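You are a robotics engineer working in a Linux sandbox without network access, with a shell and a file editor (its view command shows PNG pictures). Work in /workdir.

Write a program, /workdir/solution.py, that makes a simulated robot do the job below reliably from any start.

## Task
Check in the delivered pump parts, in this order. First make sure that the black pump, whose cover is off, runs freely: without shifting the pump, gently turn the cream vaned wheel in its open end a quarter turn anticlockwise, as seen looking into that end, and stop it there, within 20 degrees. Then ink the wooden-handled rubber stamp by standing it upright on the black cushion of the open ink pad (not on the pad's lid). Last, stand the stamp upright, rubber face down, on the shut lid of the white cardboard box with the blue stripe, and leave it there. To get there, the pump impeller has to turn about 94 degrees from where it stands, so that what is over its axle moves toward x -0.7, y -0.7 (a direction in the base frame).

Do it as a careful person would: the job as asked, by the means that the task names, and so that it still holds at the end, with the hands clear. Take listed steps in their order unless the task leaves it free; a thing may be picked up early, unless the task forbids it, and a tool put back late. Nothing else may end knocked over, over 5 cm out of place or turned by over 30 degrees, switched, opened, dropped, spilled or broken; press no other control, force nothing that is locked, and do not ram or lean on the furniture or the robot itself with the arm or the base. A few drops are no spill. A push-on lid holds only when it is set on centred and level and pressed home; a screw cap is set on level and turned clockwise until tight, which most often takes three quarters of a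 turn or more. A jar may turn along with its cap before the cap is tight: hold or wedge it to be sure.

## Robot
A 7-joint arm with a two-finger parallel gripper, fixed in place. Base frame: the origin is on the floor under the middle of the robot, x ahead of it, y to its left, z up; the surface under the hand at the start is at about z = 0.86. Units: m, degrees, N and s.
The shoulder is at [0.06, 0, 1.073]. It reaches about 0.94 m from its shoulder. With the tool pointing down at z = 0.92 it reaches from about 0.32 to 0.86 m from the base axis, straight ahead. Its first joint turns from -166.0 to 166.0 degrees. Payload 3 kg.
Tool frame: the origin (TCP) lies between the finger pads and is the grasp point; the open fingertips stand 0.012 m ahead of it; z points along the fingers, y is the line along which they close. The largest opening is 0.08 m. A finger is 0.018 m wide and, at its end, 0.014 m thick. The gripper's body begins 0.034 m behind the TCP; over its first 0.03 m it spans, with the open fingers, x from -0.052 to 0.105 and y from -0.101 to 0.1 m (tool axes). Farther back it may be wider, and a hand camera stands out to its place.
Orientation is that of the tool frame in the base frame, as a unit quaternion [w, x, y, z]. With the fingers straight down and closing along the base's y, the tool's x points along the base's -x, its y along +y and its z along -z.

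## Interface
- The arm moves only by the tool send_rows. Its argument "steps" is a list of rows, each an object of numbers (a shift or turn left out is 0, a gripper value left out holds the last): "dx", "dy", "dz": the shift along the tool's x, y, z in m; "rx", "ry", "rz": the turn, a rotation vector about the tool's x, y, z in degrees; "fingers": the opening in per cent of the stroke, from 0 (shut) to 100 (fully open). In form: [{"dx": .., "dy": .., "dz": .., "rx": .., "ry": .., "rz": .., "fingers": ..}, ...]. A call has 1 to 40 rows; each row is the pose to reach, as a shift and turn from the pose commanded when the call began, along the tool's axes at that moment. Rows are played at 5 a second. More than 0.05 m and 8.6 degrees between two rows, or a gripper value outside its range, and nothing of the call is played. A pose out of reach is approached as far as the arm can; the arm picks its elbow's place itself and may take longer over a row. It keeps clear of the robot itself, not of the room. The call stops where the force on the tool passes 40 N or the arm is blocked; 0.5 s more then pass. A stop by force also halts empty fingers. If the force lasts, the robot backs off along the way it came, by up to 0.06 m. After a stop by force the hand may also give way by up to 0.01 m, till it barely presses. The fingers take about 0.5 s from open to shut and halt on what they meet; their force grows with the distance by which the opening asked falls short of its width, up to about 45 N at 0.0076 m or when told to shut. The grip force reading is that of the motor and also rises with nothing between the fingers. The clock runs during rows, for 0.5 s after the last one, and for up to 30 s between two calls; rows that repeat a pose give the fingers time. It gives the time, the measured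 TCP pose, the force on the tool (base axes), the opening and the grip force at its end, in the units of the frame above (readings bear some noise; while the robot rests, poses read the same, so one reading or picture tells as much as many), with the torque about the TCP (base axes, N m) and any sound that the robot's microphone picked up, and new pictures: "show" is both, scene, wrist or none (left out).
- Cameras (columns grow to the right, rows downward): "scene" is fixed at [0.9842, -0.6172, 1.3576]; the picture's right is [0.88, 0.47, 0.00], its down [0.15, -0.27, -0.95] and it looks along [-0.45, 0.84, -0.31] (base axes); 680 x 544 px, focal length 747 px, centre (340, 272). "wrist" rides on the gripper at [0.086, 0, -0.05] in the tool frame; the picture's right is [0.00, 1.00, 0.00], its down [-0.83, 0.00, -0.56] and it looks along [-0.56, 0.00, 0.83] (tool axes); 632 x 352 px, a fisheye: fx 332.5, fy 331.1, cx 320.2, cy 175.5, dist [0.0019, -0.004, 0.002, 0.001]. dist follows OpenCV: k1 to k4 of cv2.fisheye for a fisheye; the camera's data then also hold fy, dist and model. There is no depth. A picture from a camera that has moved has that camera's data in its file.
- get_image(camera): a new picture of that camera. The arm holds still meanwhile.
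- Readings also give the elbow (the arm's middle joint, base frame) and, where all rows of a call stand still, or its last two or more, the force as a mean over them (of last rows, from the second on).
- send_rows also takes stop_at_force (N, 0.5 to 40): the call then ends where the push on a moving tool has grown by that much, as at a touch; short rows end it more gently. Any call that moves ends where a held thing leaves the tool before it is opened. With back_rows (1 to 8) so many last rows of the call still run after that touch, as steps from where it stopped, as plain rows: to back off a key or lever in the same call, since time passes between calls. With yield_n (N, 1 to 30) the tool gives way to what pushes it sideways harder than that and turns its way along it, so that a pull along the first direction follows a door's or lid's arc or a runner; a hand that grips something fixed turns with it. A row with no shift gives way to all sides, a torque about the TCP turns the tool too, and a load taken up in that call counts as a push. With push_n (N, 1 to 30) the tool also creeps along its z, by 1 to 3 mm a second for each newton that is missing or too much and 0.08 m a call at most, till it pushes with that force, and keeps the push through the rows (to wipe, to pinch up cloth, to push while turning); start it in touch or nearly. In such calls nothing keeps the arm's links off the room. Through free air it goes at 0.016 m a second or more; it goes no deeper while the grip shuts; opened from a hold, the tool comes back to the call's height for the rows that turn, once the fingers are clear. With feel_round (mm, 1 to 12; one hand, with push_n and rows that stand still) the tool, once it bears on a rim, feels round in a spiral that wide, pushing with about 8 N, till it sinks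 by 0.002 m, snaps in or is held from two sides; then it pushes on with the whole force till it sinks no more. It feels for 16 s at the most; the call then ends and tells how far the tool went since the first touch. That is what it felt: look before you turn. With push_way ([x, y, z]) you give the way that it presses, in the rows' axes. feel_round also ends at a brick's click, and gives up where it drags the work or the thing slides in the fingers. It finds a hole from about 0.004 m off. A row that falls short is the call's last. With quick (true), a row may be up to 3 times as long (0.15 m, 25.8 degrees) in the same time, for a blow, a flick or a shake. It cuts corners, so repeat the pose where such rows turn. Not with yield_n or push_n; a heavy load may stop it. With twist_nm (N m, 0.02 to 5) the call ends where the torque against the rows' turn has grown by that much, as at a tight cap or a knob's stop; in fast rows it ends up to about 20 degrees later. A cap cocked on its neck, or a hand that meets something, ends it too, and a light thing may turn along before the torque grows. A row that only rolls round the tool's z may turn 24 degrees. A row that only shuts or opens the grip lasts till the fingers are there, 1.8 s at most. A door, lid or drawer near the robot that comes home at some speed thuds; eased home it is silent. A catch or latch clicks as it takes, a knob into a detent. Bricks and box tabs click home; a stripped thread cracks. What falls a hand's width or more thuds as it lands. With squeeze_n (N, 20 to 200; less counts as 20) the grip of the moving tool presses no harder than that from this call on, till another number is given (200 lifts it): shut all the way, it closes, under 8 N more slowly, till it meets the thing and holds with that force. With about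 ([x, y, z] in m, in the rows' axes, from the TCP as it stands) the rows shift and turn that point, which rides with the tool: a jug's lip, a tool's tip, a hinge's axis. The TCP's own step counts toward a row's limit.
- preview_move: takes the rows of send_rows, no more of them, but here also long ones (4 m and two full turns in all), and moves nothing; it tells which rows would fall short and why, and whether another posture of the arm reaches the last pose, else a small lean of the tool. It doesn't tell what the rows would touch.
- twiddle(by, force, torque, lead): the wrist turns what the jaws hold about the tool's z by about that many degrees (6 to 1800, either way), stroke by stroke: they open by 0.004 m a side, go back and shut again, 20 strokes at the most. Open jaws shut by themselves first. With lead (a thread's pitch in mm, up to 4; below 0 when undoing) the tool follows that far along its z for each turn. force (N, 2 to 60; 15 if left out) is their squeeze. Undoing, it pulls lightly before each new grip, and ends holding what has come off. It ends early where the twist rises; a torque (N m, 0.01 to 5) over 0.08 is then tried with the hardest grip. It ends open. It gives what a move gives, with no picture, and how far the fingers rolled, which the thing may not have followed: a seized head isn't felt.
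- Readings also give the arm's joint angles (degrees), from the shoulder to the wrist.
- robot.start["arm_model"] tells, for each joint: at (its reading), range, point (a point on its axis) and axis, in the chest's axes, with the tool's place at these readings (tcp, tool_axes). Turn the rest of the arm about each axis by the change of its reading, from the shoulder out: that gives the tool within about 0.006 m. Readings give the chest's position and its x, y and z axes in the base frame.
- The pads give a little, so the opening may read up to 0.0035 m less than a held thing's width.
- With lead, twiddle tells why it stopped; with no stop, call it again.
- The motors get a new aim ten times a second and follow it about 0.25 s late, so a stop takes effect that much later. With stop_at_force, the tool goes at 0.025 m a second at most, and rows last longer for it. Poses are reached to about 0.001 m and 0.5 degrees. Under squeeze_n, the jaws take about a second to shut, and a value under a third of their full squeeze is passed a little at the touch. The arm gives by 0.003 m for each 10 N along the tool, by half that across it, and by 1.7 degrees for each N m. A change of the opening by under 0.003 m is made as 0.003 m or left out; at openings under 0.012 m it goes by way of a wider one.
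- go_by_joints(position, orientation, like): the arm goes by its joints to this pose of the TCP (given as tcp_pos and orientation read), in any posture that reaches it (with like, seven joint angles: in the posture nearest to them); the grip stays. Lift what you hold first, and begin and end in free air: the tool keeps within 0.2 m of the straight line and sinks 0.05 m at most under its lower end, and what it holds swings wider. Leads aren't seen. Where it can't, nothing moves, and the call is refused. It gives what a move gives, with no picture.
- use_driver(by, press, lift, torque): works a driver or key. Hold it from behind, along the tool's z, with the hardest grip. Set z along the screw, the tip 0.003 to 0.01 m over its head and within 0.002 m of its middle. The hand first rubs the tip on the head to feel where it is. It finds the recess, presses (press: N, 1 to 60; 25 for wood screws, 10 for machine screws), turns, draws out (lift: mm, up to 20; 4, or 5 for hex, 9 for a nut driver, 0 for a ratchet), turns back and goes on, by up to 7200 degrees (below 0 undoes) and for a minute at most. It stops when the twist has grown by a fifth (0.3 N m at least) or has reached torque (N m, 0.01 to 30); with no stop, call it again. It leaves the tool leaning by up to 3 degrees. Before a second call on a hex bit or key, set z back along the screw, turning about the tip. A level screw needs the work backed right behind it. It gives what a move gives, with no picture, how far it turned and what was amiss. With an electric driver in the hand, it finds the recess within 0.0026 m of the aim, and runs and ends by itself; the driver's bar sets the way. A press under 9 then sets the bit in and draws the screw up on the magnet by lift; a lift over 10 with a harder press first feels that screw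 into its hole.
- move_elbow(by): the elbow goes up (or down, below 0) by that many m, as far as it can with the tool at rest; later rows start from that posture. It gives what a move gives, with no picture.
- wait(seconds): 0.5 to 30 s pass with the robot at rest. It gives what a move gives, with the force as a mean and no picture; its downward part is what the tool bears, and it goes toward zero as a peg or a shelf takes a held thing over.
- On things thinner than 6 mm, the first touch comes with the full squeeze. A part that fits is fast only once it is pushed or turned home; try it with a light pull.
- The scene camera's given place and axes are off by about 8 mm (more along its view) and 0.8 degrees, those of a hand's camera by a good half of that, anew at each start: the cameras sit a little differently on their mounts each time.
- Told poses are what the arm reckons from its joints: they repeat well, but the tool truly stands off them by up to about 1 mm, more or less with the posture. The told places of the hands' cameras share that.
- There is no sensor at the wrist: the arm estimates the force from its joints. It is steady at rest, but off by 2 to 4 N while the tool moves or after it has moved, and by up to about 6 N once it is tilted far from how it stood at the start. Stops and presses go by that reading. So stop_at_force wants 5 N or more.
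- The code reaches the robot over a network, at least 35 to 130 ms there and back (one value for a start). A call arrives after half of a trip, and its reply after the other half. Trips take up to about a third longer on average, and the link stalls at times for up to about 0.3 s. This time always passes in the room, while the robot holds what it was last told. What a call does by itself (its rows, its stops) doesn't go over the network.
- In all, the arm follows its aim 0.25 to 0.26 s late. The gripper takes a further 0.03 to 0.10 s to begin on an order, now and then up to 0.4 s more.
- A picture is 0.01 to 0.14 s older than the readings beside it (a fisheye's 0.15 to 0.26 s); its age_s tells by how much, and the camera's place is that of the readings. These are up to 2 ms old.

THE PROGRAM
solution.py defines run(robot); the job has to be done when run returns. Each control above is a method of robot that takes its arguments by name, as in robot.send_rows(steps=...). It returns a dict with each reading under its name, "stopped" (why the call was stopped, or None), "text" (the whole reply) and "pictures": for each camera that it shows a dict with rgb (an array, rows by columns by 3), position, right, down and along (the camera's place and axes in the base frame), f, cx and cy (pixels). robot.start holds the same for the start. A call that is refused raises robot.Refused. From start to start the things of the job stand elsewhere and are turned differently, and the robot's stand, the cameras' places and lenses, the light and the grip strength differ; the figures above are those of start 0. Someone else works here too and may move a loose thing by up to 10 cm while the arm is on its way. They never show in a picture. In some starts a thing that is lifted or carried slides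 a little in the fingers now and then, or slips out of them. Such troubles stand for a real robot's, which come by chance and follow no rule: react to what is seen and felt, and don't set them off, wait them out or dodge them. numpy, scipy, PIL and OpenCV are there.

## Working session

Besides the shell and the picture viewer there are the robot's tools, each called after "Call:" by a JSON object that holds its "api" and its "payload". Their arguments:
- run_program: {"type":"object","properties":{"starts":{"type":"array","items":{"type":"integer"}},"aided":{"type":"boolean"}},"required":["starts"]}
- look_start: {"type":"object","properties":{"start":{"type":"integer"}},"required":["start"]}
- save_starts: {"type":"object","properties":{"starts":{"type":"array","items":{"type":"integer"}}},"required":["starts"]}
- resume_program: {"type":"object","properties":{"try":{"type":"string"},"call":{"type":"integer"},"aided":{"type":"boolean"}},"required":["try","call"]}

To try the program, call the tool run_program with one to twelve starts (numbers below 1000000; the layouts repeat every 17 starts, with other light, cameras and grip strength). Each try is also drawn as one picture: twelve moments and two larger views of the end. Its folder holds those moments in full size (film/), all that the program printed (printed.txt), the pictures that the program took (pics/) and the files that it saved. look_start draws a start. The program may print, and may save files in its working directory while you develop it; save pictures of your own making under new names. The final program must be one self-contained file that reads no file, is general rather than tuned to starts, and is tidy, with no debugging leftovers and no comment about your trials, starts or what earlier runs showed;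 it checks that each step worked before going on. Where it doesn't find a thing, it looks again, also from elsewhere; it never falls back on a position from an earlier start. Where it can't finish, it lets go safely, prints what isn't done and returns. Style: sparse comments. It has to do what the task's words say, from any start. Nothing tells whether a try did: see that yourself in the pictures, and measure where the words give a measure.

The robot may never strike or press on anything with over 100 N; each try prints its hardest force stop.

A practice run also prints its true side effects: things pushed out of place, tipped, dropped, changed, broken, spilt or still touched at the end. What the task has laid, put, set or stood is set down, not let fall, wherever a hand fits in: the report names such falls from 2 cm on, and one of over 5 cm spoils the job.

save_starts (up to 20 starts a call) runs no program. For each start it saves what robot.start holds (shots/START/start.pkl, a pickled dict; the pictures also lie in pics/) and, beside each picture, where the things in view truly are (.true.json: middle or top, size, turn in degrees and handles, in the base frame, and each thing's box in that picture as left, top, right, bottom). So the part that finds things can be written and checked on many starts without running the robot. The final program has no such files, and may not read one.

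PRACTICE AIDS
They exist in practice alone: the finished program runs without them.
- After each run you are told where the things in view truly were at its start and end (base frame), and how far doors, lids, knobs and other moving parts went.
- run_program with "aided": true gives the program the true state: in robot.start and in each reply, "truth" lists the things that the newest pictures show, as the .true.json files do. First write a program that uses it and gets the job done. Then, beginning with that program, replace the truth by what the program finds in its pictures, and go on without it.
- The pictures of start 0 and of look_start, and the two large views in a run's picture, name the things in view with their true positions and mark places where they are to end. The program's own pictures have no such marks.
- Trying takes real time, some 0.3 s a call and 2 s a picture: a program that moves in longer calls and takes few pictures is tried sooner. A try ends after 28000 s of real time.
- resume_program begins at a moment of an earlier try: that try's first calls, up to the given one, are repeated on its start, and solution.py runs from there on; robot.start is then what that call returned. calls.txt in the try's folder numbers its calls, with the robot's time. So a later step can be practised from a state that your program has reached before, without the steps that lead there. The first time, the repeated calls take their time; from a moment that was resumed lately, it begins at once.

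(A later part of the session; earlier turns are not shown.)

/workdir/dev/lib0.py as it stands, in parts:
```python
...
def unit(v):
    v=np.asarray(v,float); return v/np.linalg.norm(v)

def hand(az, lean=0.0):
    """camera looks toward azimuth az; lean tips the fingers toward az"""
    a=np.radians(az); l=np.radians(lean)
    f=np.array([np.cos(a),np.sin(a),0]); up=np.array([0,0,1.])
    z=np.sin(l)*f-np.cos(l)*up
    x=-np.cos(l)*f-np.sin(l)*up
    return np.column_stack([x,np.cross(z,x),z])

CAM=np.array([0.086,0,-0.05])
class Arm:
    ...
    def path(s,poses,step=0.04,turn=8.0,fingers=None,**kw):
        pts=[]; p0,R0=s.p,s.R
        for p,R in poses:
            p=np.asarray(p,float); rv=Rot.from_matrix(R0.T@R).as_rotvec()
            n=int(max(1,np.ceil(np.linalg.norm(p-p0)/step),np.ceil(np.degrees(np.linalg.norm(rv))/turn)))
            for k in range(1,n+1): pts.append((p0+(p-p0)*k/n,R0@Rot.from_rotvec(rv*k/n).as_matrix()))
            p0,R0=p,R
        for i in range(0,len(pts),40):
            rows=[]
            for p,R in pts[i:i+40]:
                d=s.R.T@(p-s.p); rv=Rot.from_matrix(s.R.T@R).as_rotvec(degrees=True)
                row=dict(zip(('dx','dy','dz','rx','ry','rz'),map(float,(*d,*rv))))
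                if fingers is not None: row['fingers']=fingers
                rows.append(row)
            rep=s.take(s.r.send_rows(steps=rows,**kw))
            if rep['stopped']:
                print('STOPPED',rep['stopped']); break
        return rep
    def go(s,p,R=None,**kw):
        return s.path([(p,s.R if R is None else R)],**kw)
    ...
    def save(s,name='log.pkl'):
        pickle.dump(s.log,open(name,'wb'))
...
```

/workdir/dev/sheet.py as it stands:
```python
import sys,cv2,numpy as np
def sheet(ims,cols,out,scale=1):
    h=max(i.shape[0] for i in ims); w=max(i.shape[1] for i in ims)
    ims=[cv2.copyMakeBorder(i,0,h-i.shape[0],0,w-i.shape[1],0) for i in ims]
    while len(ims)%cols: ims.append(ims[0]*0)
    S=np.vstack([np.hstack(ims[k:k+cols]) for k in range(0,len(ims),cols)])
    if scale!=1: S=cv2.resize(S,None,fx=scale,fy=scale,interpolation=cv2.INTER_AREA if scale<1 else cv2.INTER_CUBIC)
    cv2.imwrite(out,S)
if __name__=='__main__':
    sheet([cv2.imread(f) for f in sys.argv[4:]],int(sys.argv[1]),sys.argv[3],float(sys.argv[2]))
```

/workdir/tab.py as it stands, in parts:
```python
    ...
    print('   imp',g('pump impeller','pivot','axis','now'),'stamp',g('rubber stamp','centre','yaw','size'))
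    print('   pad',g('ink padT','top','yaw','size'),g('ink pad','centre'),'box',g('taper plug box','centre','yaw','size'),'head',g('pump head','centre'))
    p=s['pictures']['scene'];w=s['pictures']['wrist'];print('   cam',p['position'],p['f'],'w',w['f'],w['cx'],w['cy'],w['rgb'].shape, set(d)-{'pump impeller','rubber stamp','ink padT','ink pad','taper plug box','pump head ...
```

Call:
{"api": "run_program", "payload": {"starts": [14], "aided": true}}

```text
start 14: the program ran to its end; ended at 115 s after 105 calls; force stops 0; side effects: none; picture: runs/003_start14/film.png
truly, at the start (base frame, m): pump impeller middle [0.208, 0.584, 0.918], turned to -3.9 degrees (shut 0.0, open 360.0); rubber stamp middle [0.487, 0.415, 0.899], turned 67.0 degrees; ink pad top [0.518, 0.239, 0.874], turned 162.0 degrees; taper plug box lid middle [0.531, 0.522, 0.914], turned to -0.0 degrees (shut 0.0, open 150.0); ink pad middle [0.507, 0.205, 0.868], turned 162.0 degrees; pump head middle [0.699, 0.246, 0.886], turned -45.0 degrees
truly, at the end (base frame, m): pump impeller middle [0.208, 0.584, 0.918], turned to 89.3 degrees (shut 0.0, open 360.0); rubber stamp middle [0.531, 0.521, 0.954], turned 136.0 degrees; ink pad top [0.518, 0.239, 0.874], turned 162.0 degrees; taper plug box lid middle [0.531, 0.522, 0.914], turned to -0.0 degrees (shut 0.0, open 150.0); cap screw box lid middle [0.479, 0.601, 0.915], turned to -0.0 degrees (shut 0.0, open 150.0); taper plug box middle [0.529, 0.521, 0.887], turned -46.0 degrees; lock washer box lid middle [0.427, 0.567, 0.903], turned to -0.0 degrees (shut 0.0, open 150.0); cap screw box middle [0.477, 0.599, 0.887], turned -48.0 degrees; lock washer box middle [0.429, 0.569, 0.881], turned -55.0 degrees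; rusty cup brush middle [0.534, 0.673, 0.898], turned -155.0 degrees; clamp arm middle [0.669, 0.566, 0.894], turned to -0.0 degrees (shut 0.0, open 90.0); stripping disc middle [0.602, 0.64, 0.905], turned -46.0 degrees; old file handle middle [0.653, 0.618, 0.878], turned -44.0 degrees; clamp lever middle [0.664, 0.565, 0.869], turned to -0.0 degrees (shut 0.0, open 40.0); toggle clamp middle [0.71, 0.596, 0.882], turned -56.0 degrees; wool polishing bonnet middle [0.694, 0.71, 0.938], turned -46.0 degrees
truly, parts that move: pump impeller turns from 0 (shut) to 360 (open) degrees: -3.9 at the start, -3.9 to 92.5 on the way, 89.3 at the end; taper plug box lid turns from 0 (shut) to 150 (open) degrees: -0 at the start, -0 to -0 on the way, -0 at the end; lock washer box lid turns from 0 (shut) to 150 (open) degrees: -0 at the start, -0 to -0 on the way, -0 at the end; cap screw box lid turns from 0 (shut) to 150 (open) degrees: -0 at the start, -0 to -0 on the way, -0 at the end; clamp arm turns from 0 (shut) to 90 (open) degrees: -0 at the start, -0 to -0 on the way, -0 at the end; clamp lever turns from 0 (shut) to 40 (open) degrees: -0 at the start, -0 to -0 on the way, -0 at the end; button slides from 0 (shut) to 2 (open) mm: -0 at the start, -0 to -0 on the way, -0 at the end
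, 'handles': [[0.518, 0.239, 0.976]]} {'name': 'ink pad', 'top': [0.518, 0.239, 0.874], 'size': [0.096, 0.058], 'yaw': 162.0}
STOPPED stopped in row 9: the force on the tool changed by as much as was asked; the commanded pose now lies on the row's line, as far along as the tool got
time_s: 92.0
tcp_pos: [0.518, 0.2392, 0.9352]
orientation: [-0.001, 0.81, 0.586, 0.0]
force: [0.4, 0.5, 2.5]
moment: [0.19, 0.0, -0.07]
width: 0.0294
gripper_force: 45.2
joint angles: [104.9, 30.5, -78.9, 130.6, 40.2, 50.8, 107.7]
elbow: [0.093, 0.1889, 1.337]
joints allow a turn about the tool's z of: [20.0, -340.0]
chest position: [-0.0, 0.0001, 1.0731]
chest axes: [[1.0, 0.0, 0.0], [0.0, 1.0, 0.0], [0.0, 0.0, 1.0]]
stopped in row 9: the force on the tool changed by as much as was asked; the commanded pose now lies on the row's line, as far along as the tool got
{'name': 'rubber stamp', 'centre': [0.518, 0.239, 0.913], 'size': [0.062, 0.032, 0.078], 'yaw': -18.0, 'tilt': 0, 'foot_top_z': [0.874, 0.952], 'handles': [[0.518, 0.239, 0.935]]}
{'name': 'rubber stamp', 'centre': [0.518, 0.238, 0.913], 'size': [0.062, 0.032, 0.078], 'yaw': -18.0, 'tilt': 0, 'foot_top_z': [0.874, 0.952], 'handles': [[0.518, 0.238, 0.935]]}
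0.0296
{'name': 'rubber stamp', 'centre': [0.518, 0.239, 0.987], 'size': [0.062, 0.032, 0.078], 'yaw': -18.0, 'tilt': 0, 'foot_top_z': [0.948, 1.026], 'handles': [[0.518, 0.239, 1.009]]}
{'name': 'rubber stamp', 'centre': [0.53, 0.522, 0.987], 'size': [0.062, 0.032, 0.078], 'yaw': 135.0, 'tilt': 0, 'foot_top_z': [0.948, 1.026], 'handles': [[0.53, 0.522, 1.009]]} 0.0294
STOPPED stopped in row 7: the force on the tool changed by as much as was asked; the commanded pose now lies on the row's line, as far along as the tool got
time_s: 111.3
tcp_pos: [0.531, 0.5211, 0.9761]
orientation: [0.0, -0.386, 0.923, 0.001]
force: [-0.5, -1.3, -0.1]
moment: [0.14, -0.04, 0.03]
width: 0.0294
gripper_force: 44.4
joint angles: [78.0, 38.9, -39.4, 85.6, 26.2, 64.9, -11.7]
elbow: [0.1629, 0.232, 1.2791]
joints allow a turn about the tool's z of: [140.0, -210.0]
chest position: [-0.0, 0.0001, 1.0731]
chest axes: [[1.0, 0.0, 0.0], [0.0, 1.0, 0.0], [0.0, 0.0, 1.0]]
stopped in row 7: the force on the tool changed by as much as was asked; the commanded pose now lies on the row's line, as far along as the tool got
{'name': 'rubber stamp', 'centre': [0.531, 0.521, 0.954], 'size': [0.062, 0.032, 0.078], 'yaw': 136.0, 'tilt': 0, 'foot_top_z': [0.915, 0.993], 'handles': [[0.531, 0.521, 0.976]]}
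```

```bash
cd /workdir; head -12 runs/003_start14/printed.txt; python3 - <<'E'
import sys; sys.path.insert(0,'dev')
from sheet import sheet
import pickle
L=pickle.load(open('runs/003_start14/log.pkl','rb'))
print([(i,l['tag'],l['q']) for i,l in enumerate(L)])
ims=[l['pic']['rgb'][...,::-1].copy() for l in L if l['cam']=='wrist']
sheet(ims[:2]+ims[5:6]+ims[8:17],3,'v/a.png'); sheet(ims[17:],4,'v/b.png',0.75)
E
```

```text
above -3.9 [0.2, -0.5, 1.9] [-0.2, 0.5, 2.0] [-5.2 60.2 -0.1] 25.6
in -3.9 [0.1, 0.6, 0.2] [0.2, 0.4, 0.3] [-4.4 20.3  0.5] 29.6
132 14.9 [-0.5, 0.0, -0.4] [-0.8, 0.1, -0.3] [-14.2  16.7   0.8] 32.8
150 33.2 [0.2, 0.5, 0.7] [0.1, 0.4, 0.6] [-18.5  12.    0.6] 35.6
out 29.4 [0.7, -0.9, 0.9] [0.6, -0.8, 1.1] [-13.8  34.7   0.2] 38.8
in 29.4 [-1.0, 0.2, 1.6] [-1.1, 0.0, 1.7] [ 4.  21.1  0.2] 42.4
120 60.1 [2.2, 0.0, 1.1] [2.3, 0.0, 1.1] [-9.3 19.8  0.9] 46.1
148 92.5 [-0.2, -0.7, 0.2] [-0.1, -0.7, 0.3] [-18.3  11.9   0.7] 49.5
out 89.3 [-0.5, 0.0, 1.6] [-0.3, -0.3, 1.5] [-10.5  70.4   0.5] 54.5
{'name': 'rubber stamp', 'centre': [0.487, 0.415, 0.899], 'size': [0.062, 0.032, 0.078], 'yaw': 67.0, 'tilt': 0, 'foot_top_z': [0.86, 0.938], 'handles': [[0.487, 0.415, 0.921]]}
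time_s: 80.3
tcp_pos: [0.4869, 0.4149, 0.9209]
[(0, 'survey', [24.5, -19.5, 3.6, 118.0, 0.7, 96.4, -2.3]), (1, 'survey', [42.5, -15.2, 25.7, 112.2, 5.7, 96.9, -3.5]), (2, 'wheel', [45.0, -2.8, 15.2, 120.0, 17.9, 59.7, -83.6]), (3, 'wheel', [47.2, 14.2, 19.1, 112.3, 20.4, 57.0, -103.6]), (4, 'wheel', [50.5, 1.0, 20.1, 132.9, 27.6, 32.2, -63.4]), (5, 'wheel', [48.0, 7.5, 20.3, 124.1, 30.2, 42.5, -88.3]), (6, 'fingers', [48.0, 7.5, 20.3, 124.1, 30.2, 42.5, -88.3]), (7, 'fingers', [48.0, 7.5, 20.3, 124.1, 30.2, 42.5, -88.3]), (8, 'above', [59.5, 19.6, 13.1, 106.0, 1.4, 52.3, -64.0]), (9, 'in', [59.4, 22.8, 13.1, 107.7, 0.7, 47.5, -63.9]), (10, '132', [59.6, 21.7, 13.3, 109.9, 0.2, 46.3, -63.7]), (11, '150', [59.7, 21.4, 13.3, 111.1, 0.2, 45.3, -63.1]), (12, 'out', [58.9, 20.1, 13.9, 109.6, 1.2, 47.9, -63.8]), (13, 'in', [58.8, 24.0, 13.5, 105.7, 0.1, 48.4, -63.9]), (14, '120', [58.9, 22.1, 13.9, 108.8, 0.0, 47.0, -63.6]), (15, '148', [58.9, 21.6, 14.1, 111.0, 0.1, 45.4, -63.3]), (16, 'out', [57.8, 18.2, 15.0, 106.6, 1.3, 53.2, -63.5]), (17, 'stamp', [46.6, 8.2, -2.5, 108.0, 0.3, 63.7, 66.8]), (18, 'stamp', [47.0, 12.2, -3.0, 113.3, 0.9, 54.5, 16.6]), (19, 'stamp', [53.9, 12.3, -10.2, 113.5, 2.5, 54.4, 115.4]), (20, 'stamp', [49.0, 12.2, -5.0, 113.5, 1.2, 54.2, 66.5]), (21, 'stamp', [52.0, 15.4, -8.2, 115.5, 3.2, 49.5, 65.1]), (22, 'pre', [51.5, 19.1, -7.6, 116.7, 4.0, 44.6, 64.5]), (23, 'grasp', [51.5, 19.1, -7.6, 116.7, 4.0, 44.6, 64.6]), (24, 'lift', [51.5, 15.5, -7.7, 115.3, 3.1, 49.6, 65.2]), (25, 'overpad', [110.3, 18.1, -84.3, 130.4, 23.5, 50.4, 118.5]), (26, 'onpad', [104.9, 30.5, -78.9, 130.6, 40.1, 50.8, 107.7]), (27, 'onpad', [105.2, 30.5, -79.1, 130.8, 40.2, 50.3, 107.7]), (28, '', [105.2, 30.5, -79.1, 130.8, 40.2, 50.3, 107.7]), (29, 'lift', [116.2, 32.3, -94.4,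 127.4, 37.4, 61.1, 109.0]), (30, 'overbox', [78.9, 37.3, -41.1, 83.6, 25.4, 68.5, -10.6]), (31, 'done', [76.6, 34.2, -39.9, 77.0, 21.9, 76.4, -8.8])]
```

View /workdir/v/a.png

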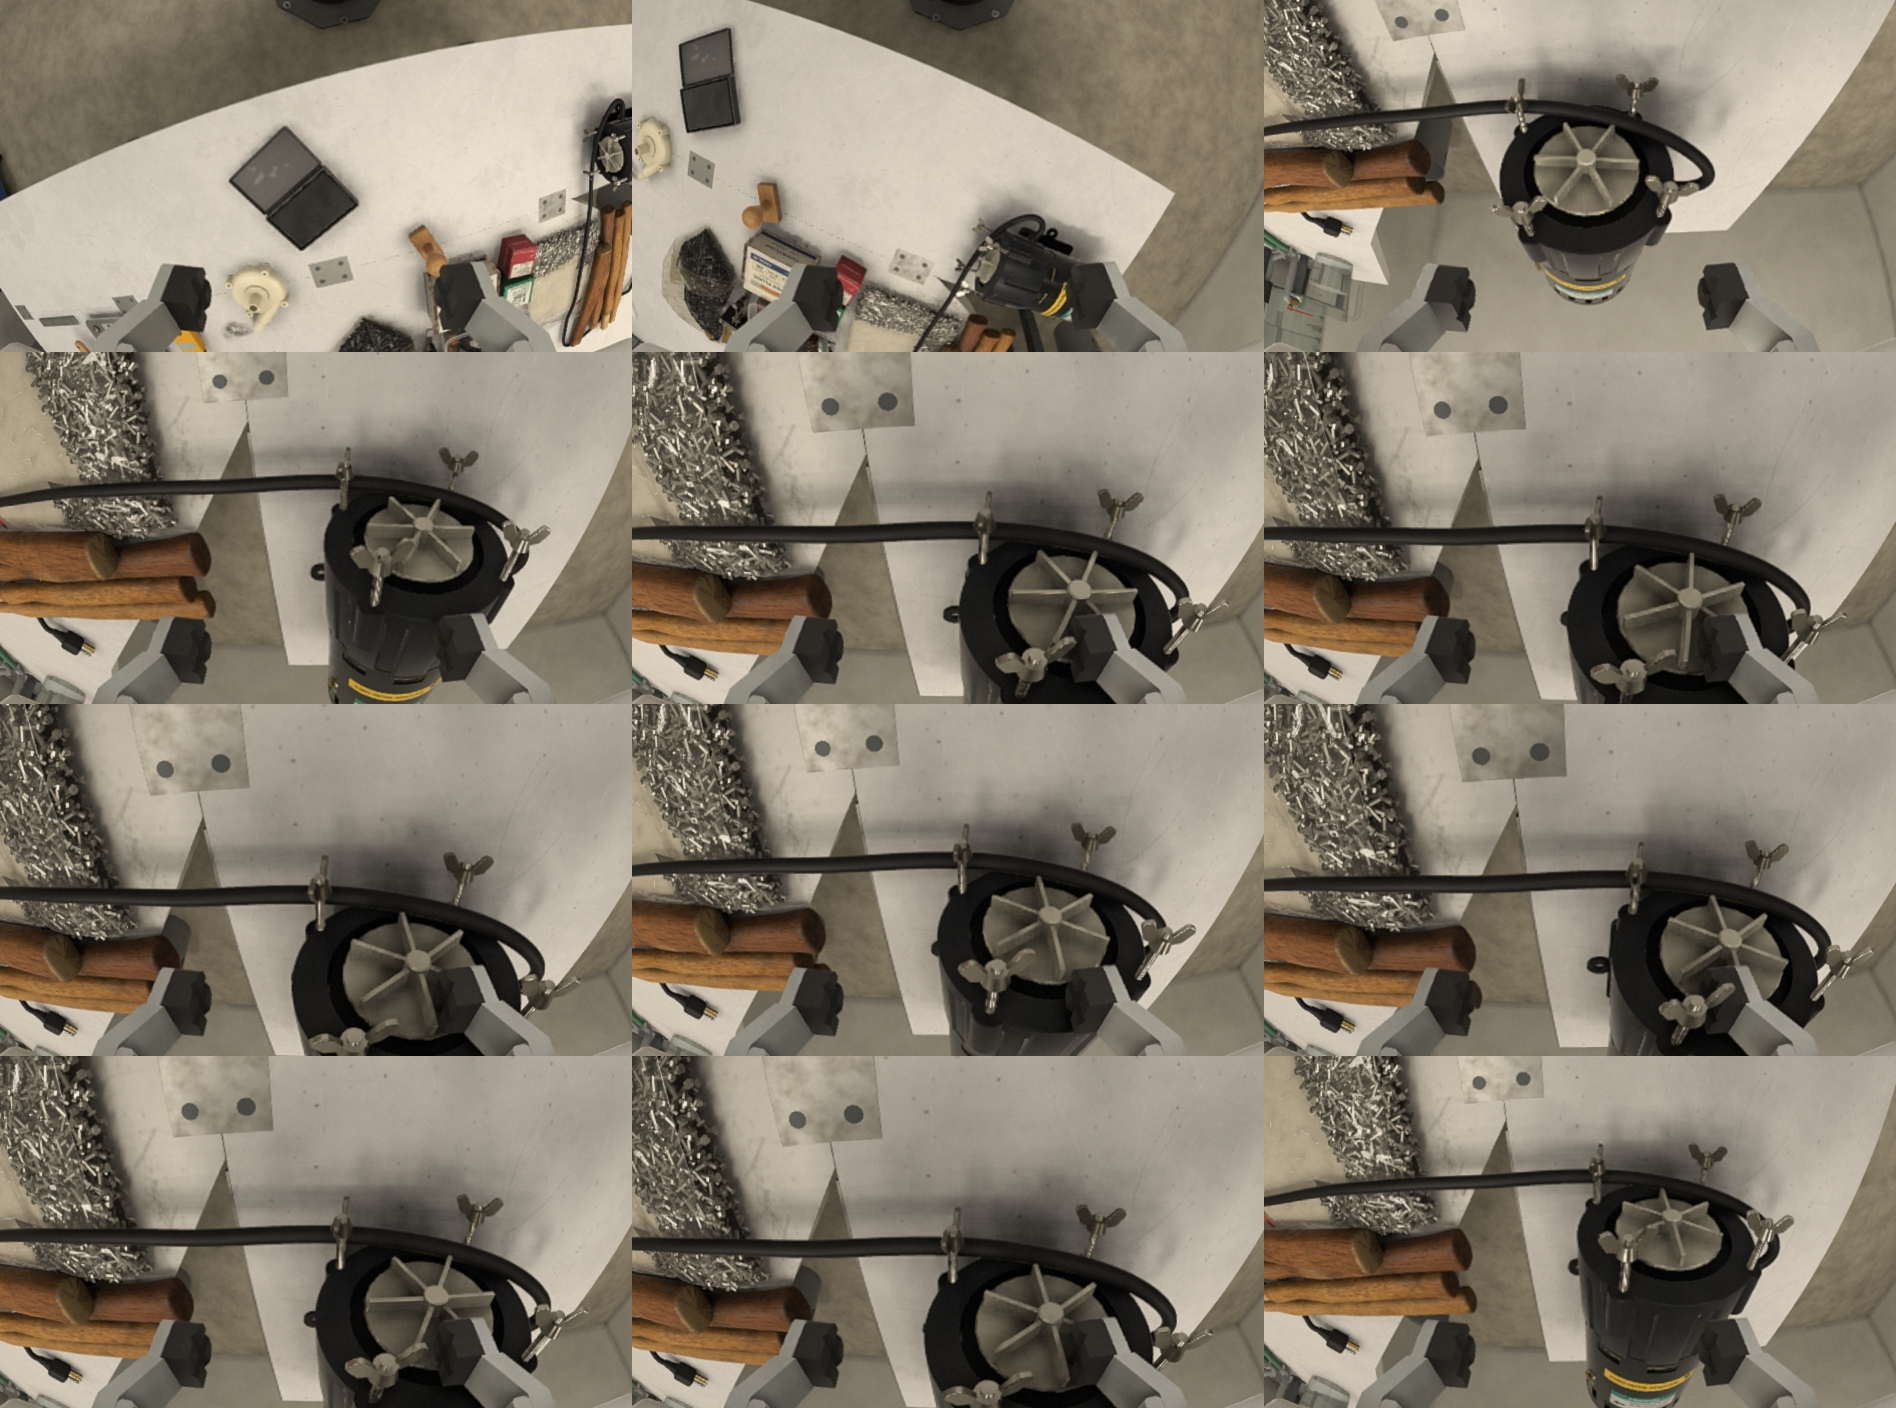

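View /workdir/v/b.png

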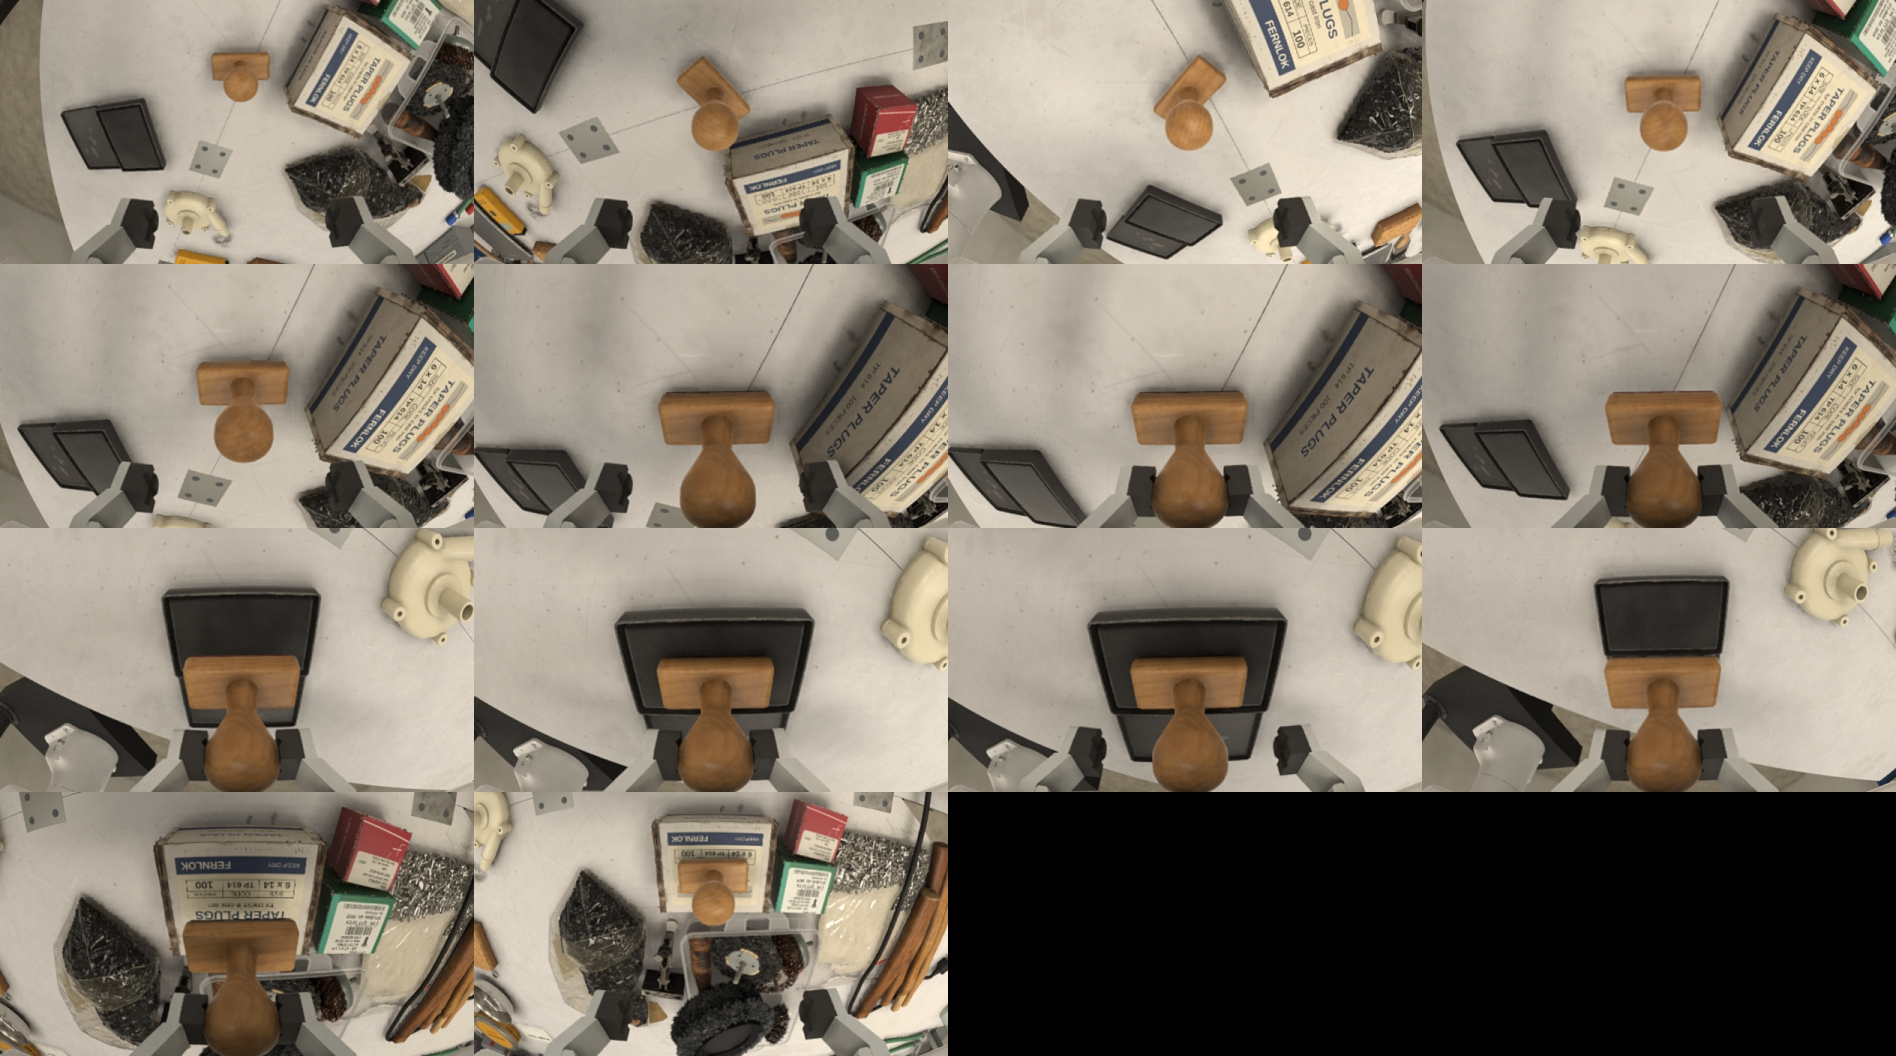

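```bash
cd /workdir; cat > dev/e3.py <<'E'
def run(robot):
    A=Arm(robot)
    try: job(robot,A)
    finally: A.save()
def job(robot,A):
    K={}
    def know(r):
        for t in r['truth']:
            k=t['name']+('T' if 'top' in t else '')
            if k in K and k in('rubber stamp','ink padT','taper plug box lid','pump impeller'):
                d=np.subtract(t.get('centre',t.get('top')),K[k].get('centre',K[k].get('top')))
                if np.linalg.norm(d)>0.003 and not held: print('MOVED',k,d,A.rep['time_s'],A.p)
            K[k]=t
    held=False
    def shot(tag):
        r=A.shot(tag=tag); know(r); return r
    know(robot.start)
    t=K['pump impeller']; C=np.array(t['pivot']); N=unit(t['axis']); U=np.array([-N[1],N[0],0]); W=np.array([0,0,1.])
    def campose(c,az,lean):
        R=hand(az,lean); return c-R@CAM,R
    for az in (25,60):
        a=np.radians(az)
        A.go([0.42*np.cos(a),0.42*np.sin(a),1.2],hand(az,0)); shot('survey')
    for (n,u,w,az,lean) in [(0.22,0,0.18,135,18),(0.14,0.06,0.10,158,22),(0.14,-0.06,0.10,112,22),(0.14,0,0.09,135,25)]:
        p,R=campose(C+n*N+u*U+w*W,az,lean)
        A.go(p,R); shot('wheel')
    R=hand(135,6); tip=R@np.array([-0.009,0.054,0.012])
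    def at(u,w,n=0.0005): return (C+u*U+w*W+n*N-tip,R)
    def corner(th,r=0.022):
        a=np.radians(th); return at(r*np.cos(a)+0.001*np.sin(a),r*np.sin(a)-0.001*np.cos(a))
    ang=[]
    def rep(tag):
        shot('stroke'); ang.append(K['pump impeller']['now'])
    A.path([at(-0.005,0.06),at(-0.005,0.035)]); rep('above')
    A.path([at(-0.005,0.02)]+[corner(a) for a in range(116,153,4)],step=0.004,stop_at_force=6); rep('150')
    A.path([at(-0.018,0.014),at(-0.018,0.033),at(0.005,0.033),at(0.005,0.021)]+[corner(a) for a in range(88,121,4)],step=0.004,stop_at_force=6); rep('120')
    A.path([corner(a) for a in range(124,145,4)]+[at(-0.016,0.015),at(-0.016,0.035)],step=0.004,stop_at_force=6); rep('out')
    print(ang)
    A.go(A.p+[0,0,0.1])
    def azim(yaw,P):
        pref=np.degrees(np.arctan2(P[1],P[0]))+15
        return pref+((yaw-pref+90)%180-90)
    def top(P,tag,h=0.22):
        az=np.degrees(np.arctan2(P[1],P[0])); R=hand(az,-10)
        A.go(P-h*R@[-0.56,0,0.83]-R@CAM,R); shot(tag)
    top(np.array(K['taper plug box lid']['centre']),'box')
    top(np.array(K['ink padT']['top']),'pad',0.25)
    top(np.array(K['rubber stamp']['centre']),'stamp')
    for h in (0.08,0.04,0.04):
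        st=K['rubber stamp']; S=np.array(st['handles'][0]); az=azim(st['yaw']+90,S)
        if h==0.04 and np.linalg.norm(A.p-S-[0,0,h])<0.004: break
        A.go(S+[0,0,h],hand(az)); shot('stamp')
    S=np.array(K['rubber stamp']['handles'][0])
    A.go(S,step=0.01,stop_at_force=10); shot('pre')
    A.go(A.p,fingers=0); held=True
    def state(tag):
        r=shot(tag); t=K['rubber stamp']; print(tag,A.rep['time_s'],A.rep['width'],A.rep['gripper_force'],np.round(A.R.T@(np.array(t['handles'][0])-A.p),3),t['tilt'],t['yaw'],t['foot_top_z'])
        return A.rep['width']>0.01
    A.go(A.p+[0,0,0.04],step=0.01)
    if not state('lift'): A.shot('scene'); return
    P=np.array(K['ink padT']['top']); az=azim(K['ink padT']['yaw']+90,P)
    A.go(P+[0,0,0.061+0.04],hand(az),step=0.02)
    if not state('overpad'): A.shot('scene'); return
    P=np.array(K['ink padT']['top'])
    A.go(P+[0,0,0.061+0.015]); A.go(P+[0,0,0.055],step=0.003,stop_at_force=6)
    A.go(A.p,fingers=75); state('onpad')
    A.go(A.p,fingers=0)
    A.go([*A.p[:2],1.0],step=0.01)
    if not state('lift'): A.shot('scene'); return
    B=np.array(K['taper plug box lid']['centre'])
    A.go([*B[:2],1.0],hand(45),step=0.02)
    if not state('overbox'): A.shot('scene'); return
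    B=np.array(K['taper plug box lid']['centre'])
    A.go(B+[0,0,0.075],step=0.01);A.go(B+[0,0,0.055],step=0.003,stop_at_force=6)
    A.go(A.p,fingers=100); A.go(A.p+[0,0,0.1]); state('done')
E
sed -i "s/print('STOPPED',rep\['stopped'\]); break/print('STOPPED',rep['stopped'][:70],rep['time_s']); break/" dev/lib0.py
cat dev/lib0.py dev/e3.py > solution.py
```

```text
(no output)
```

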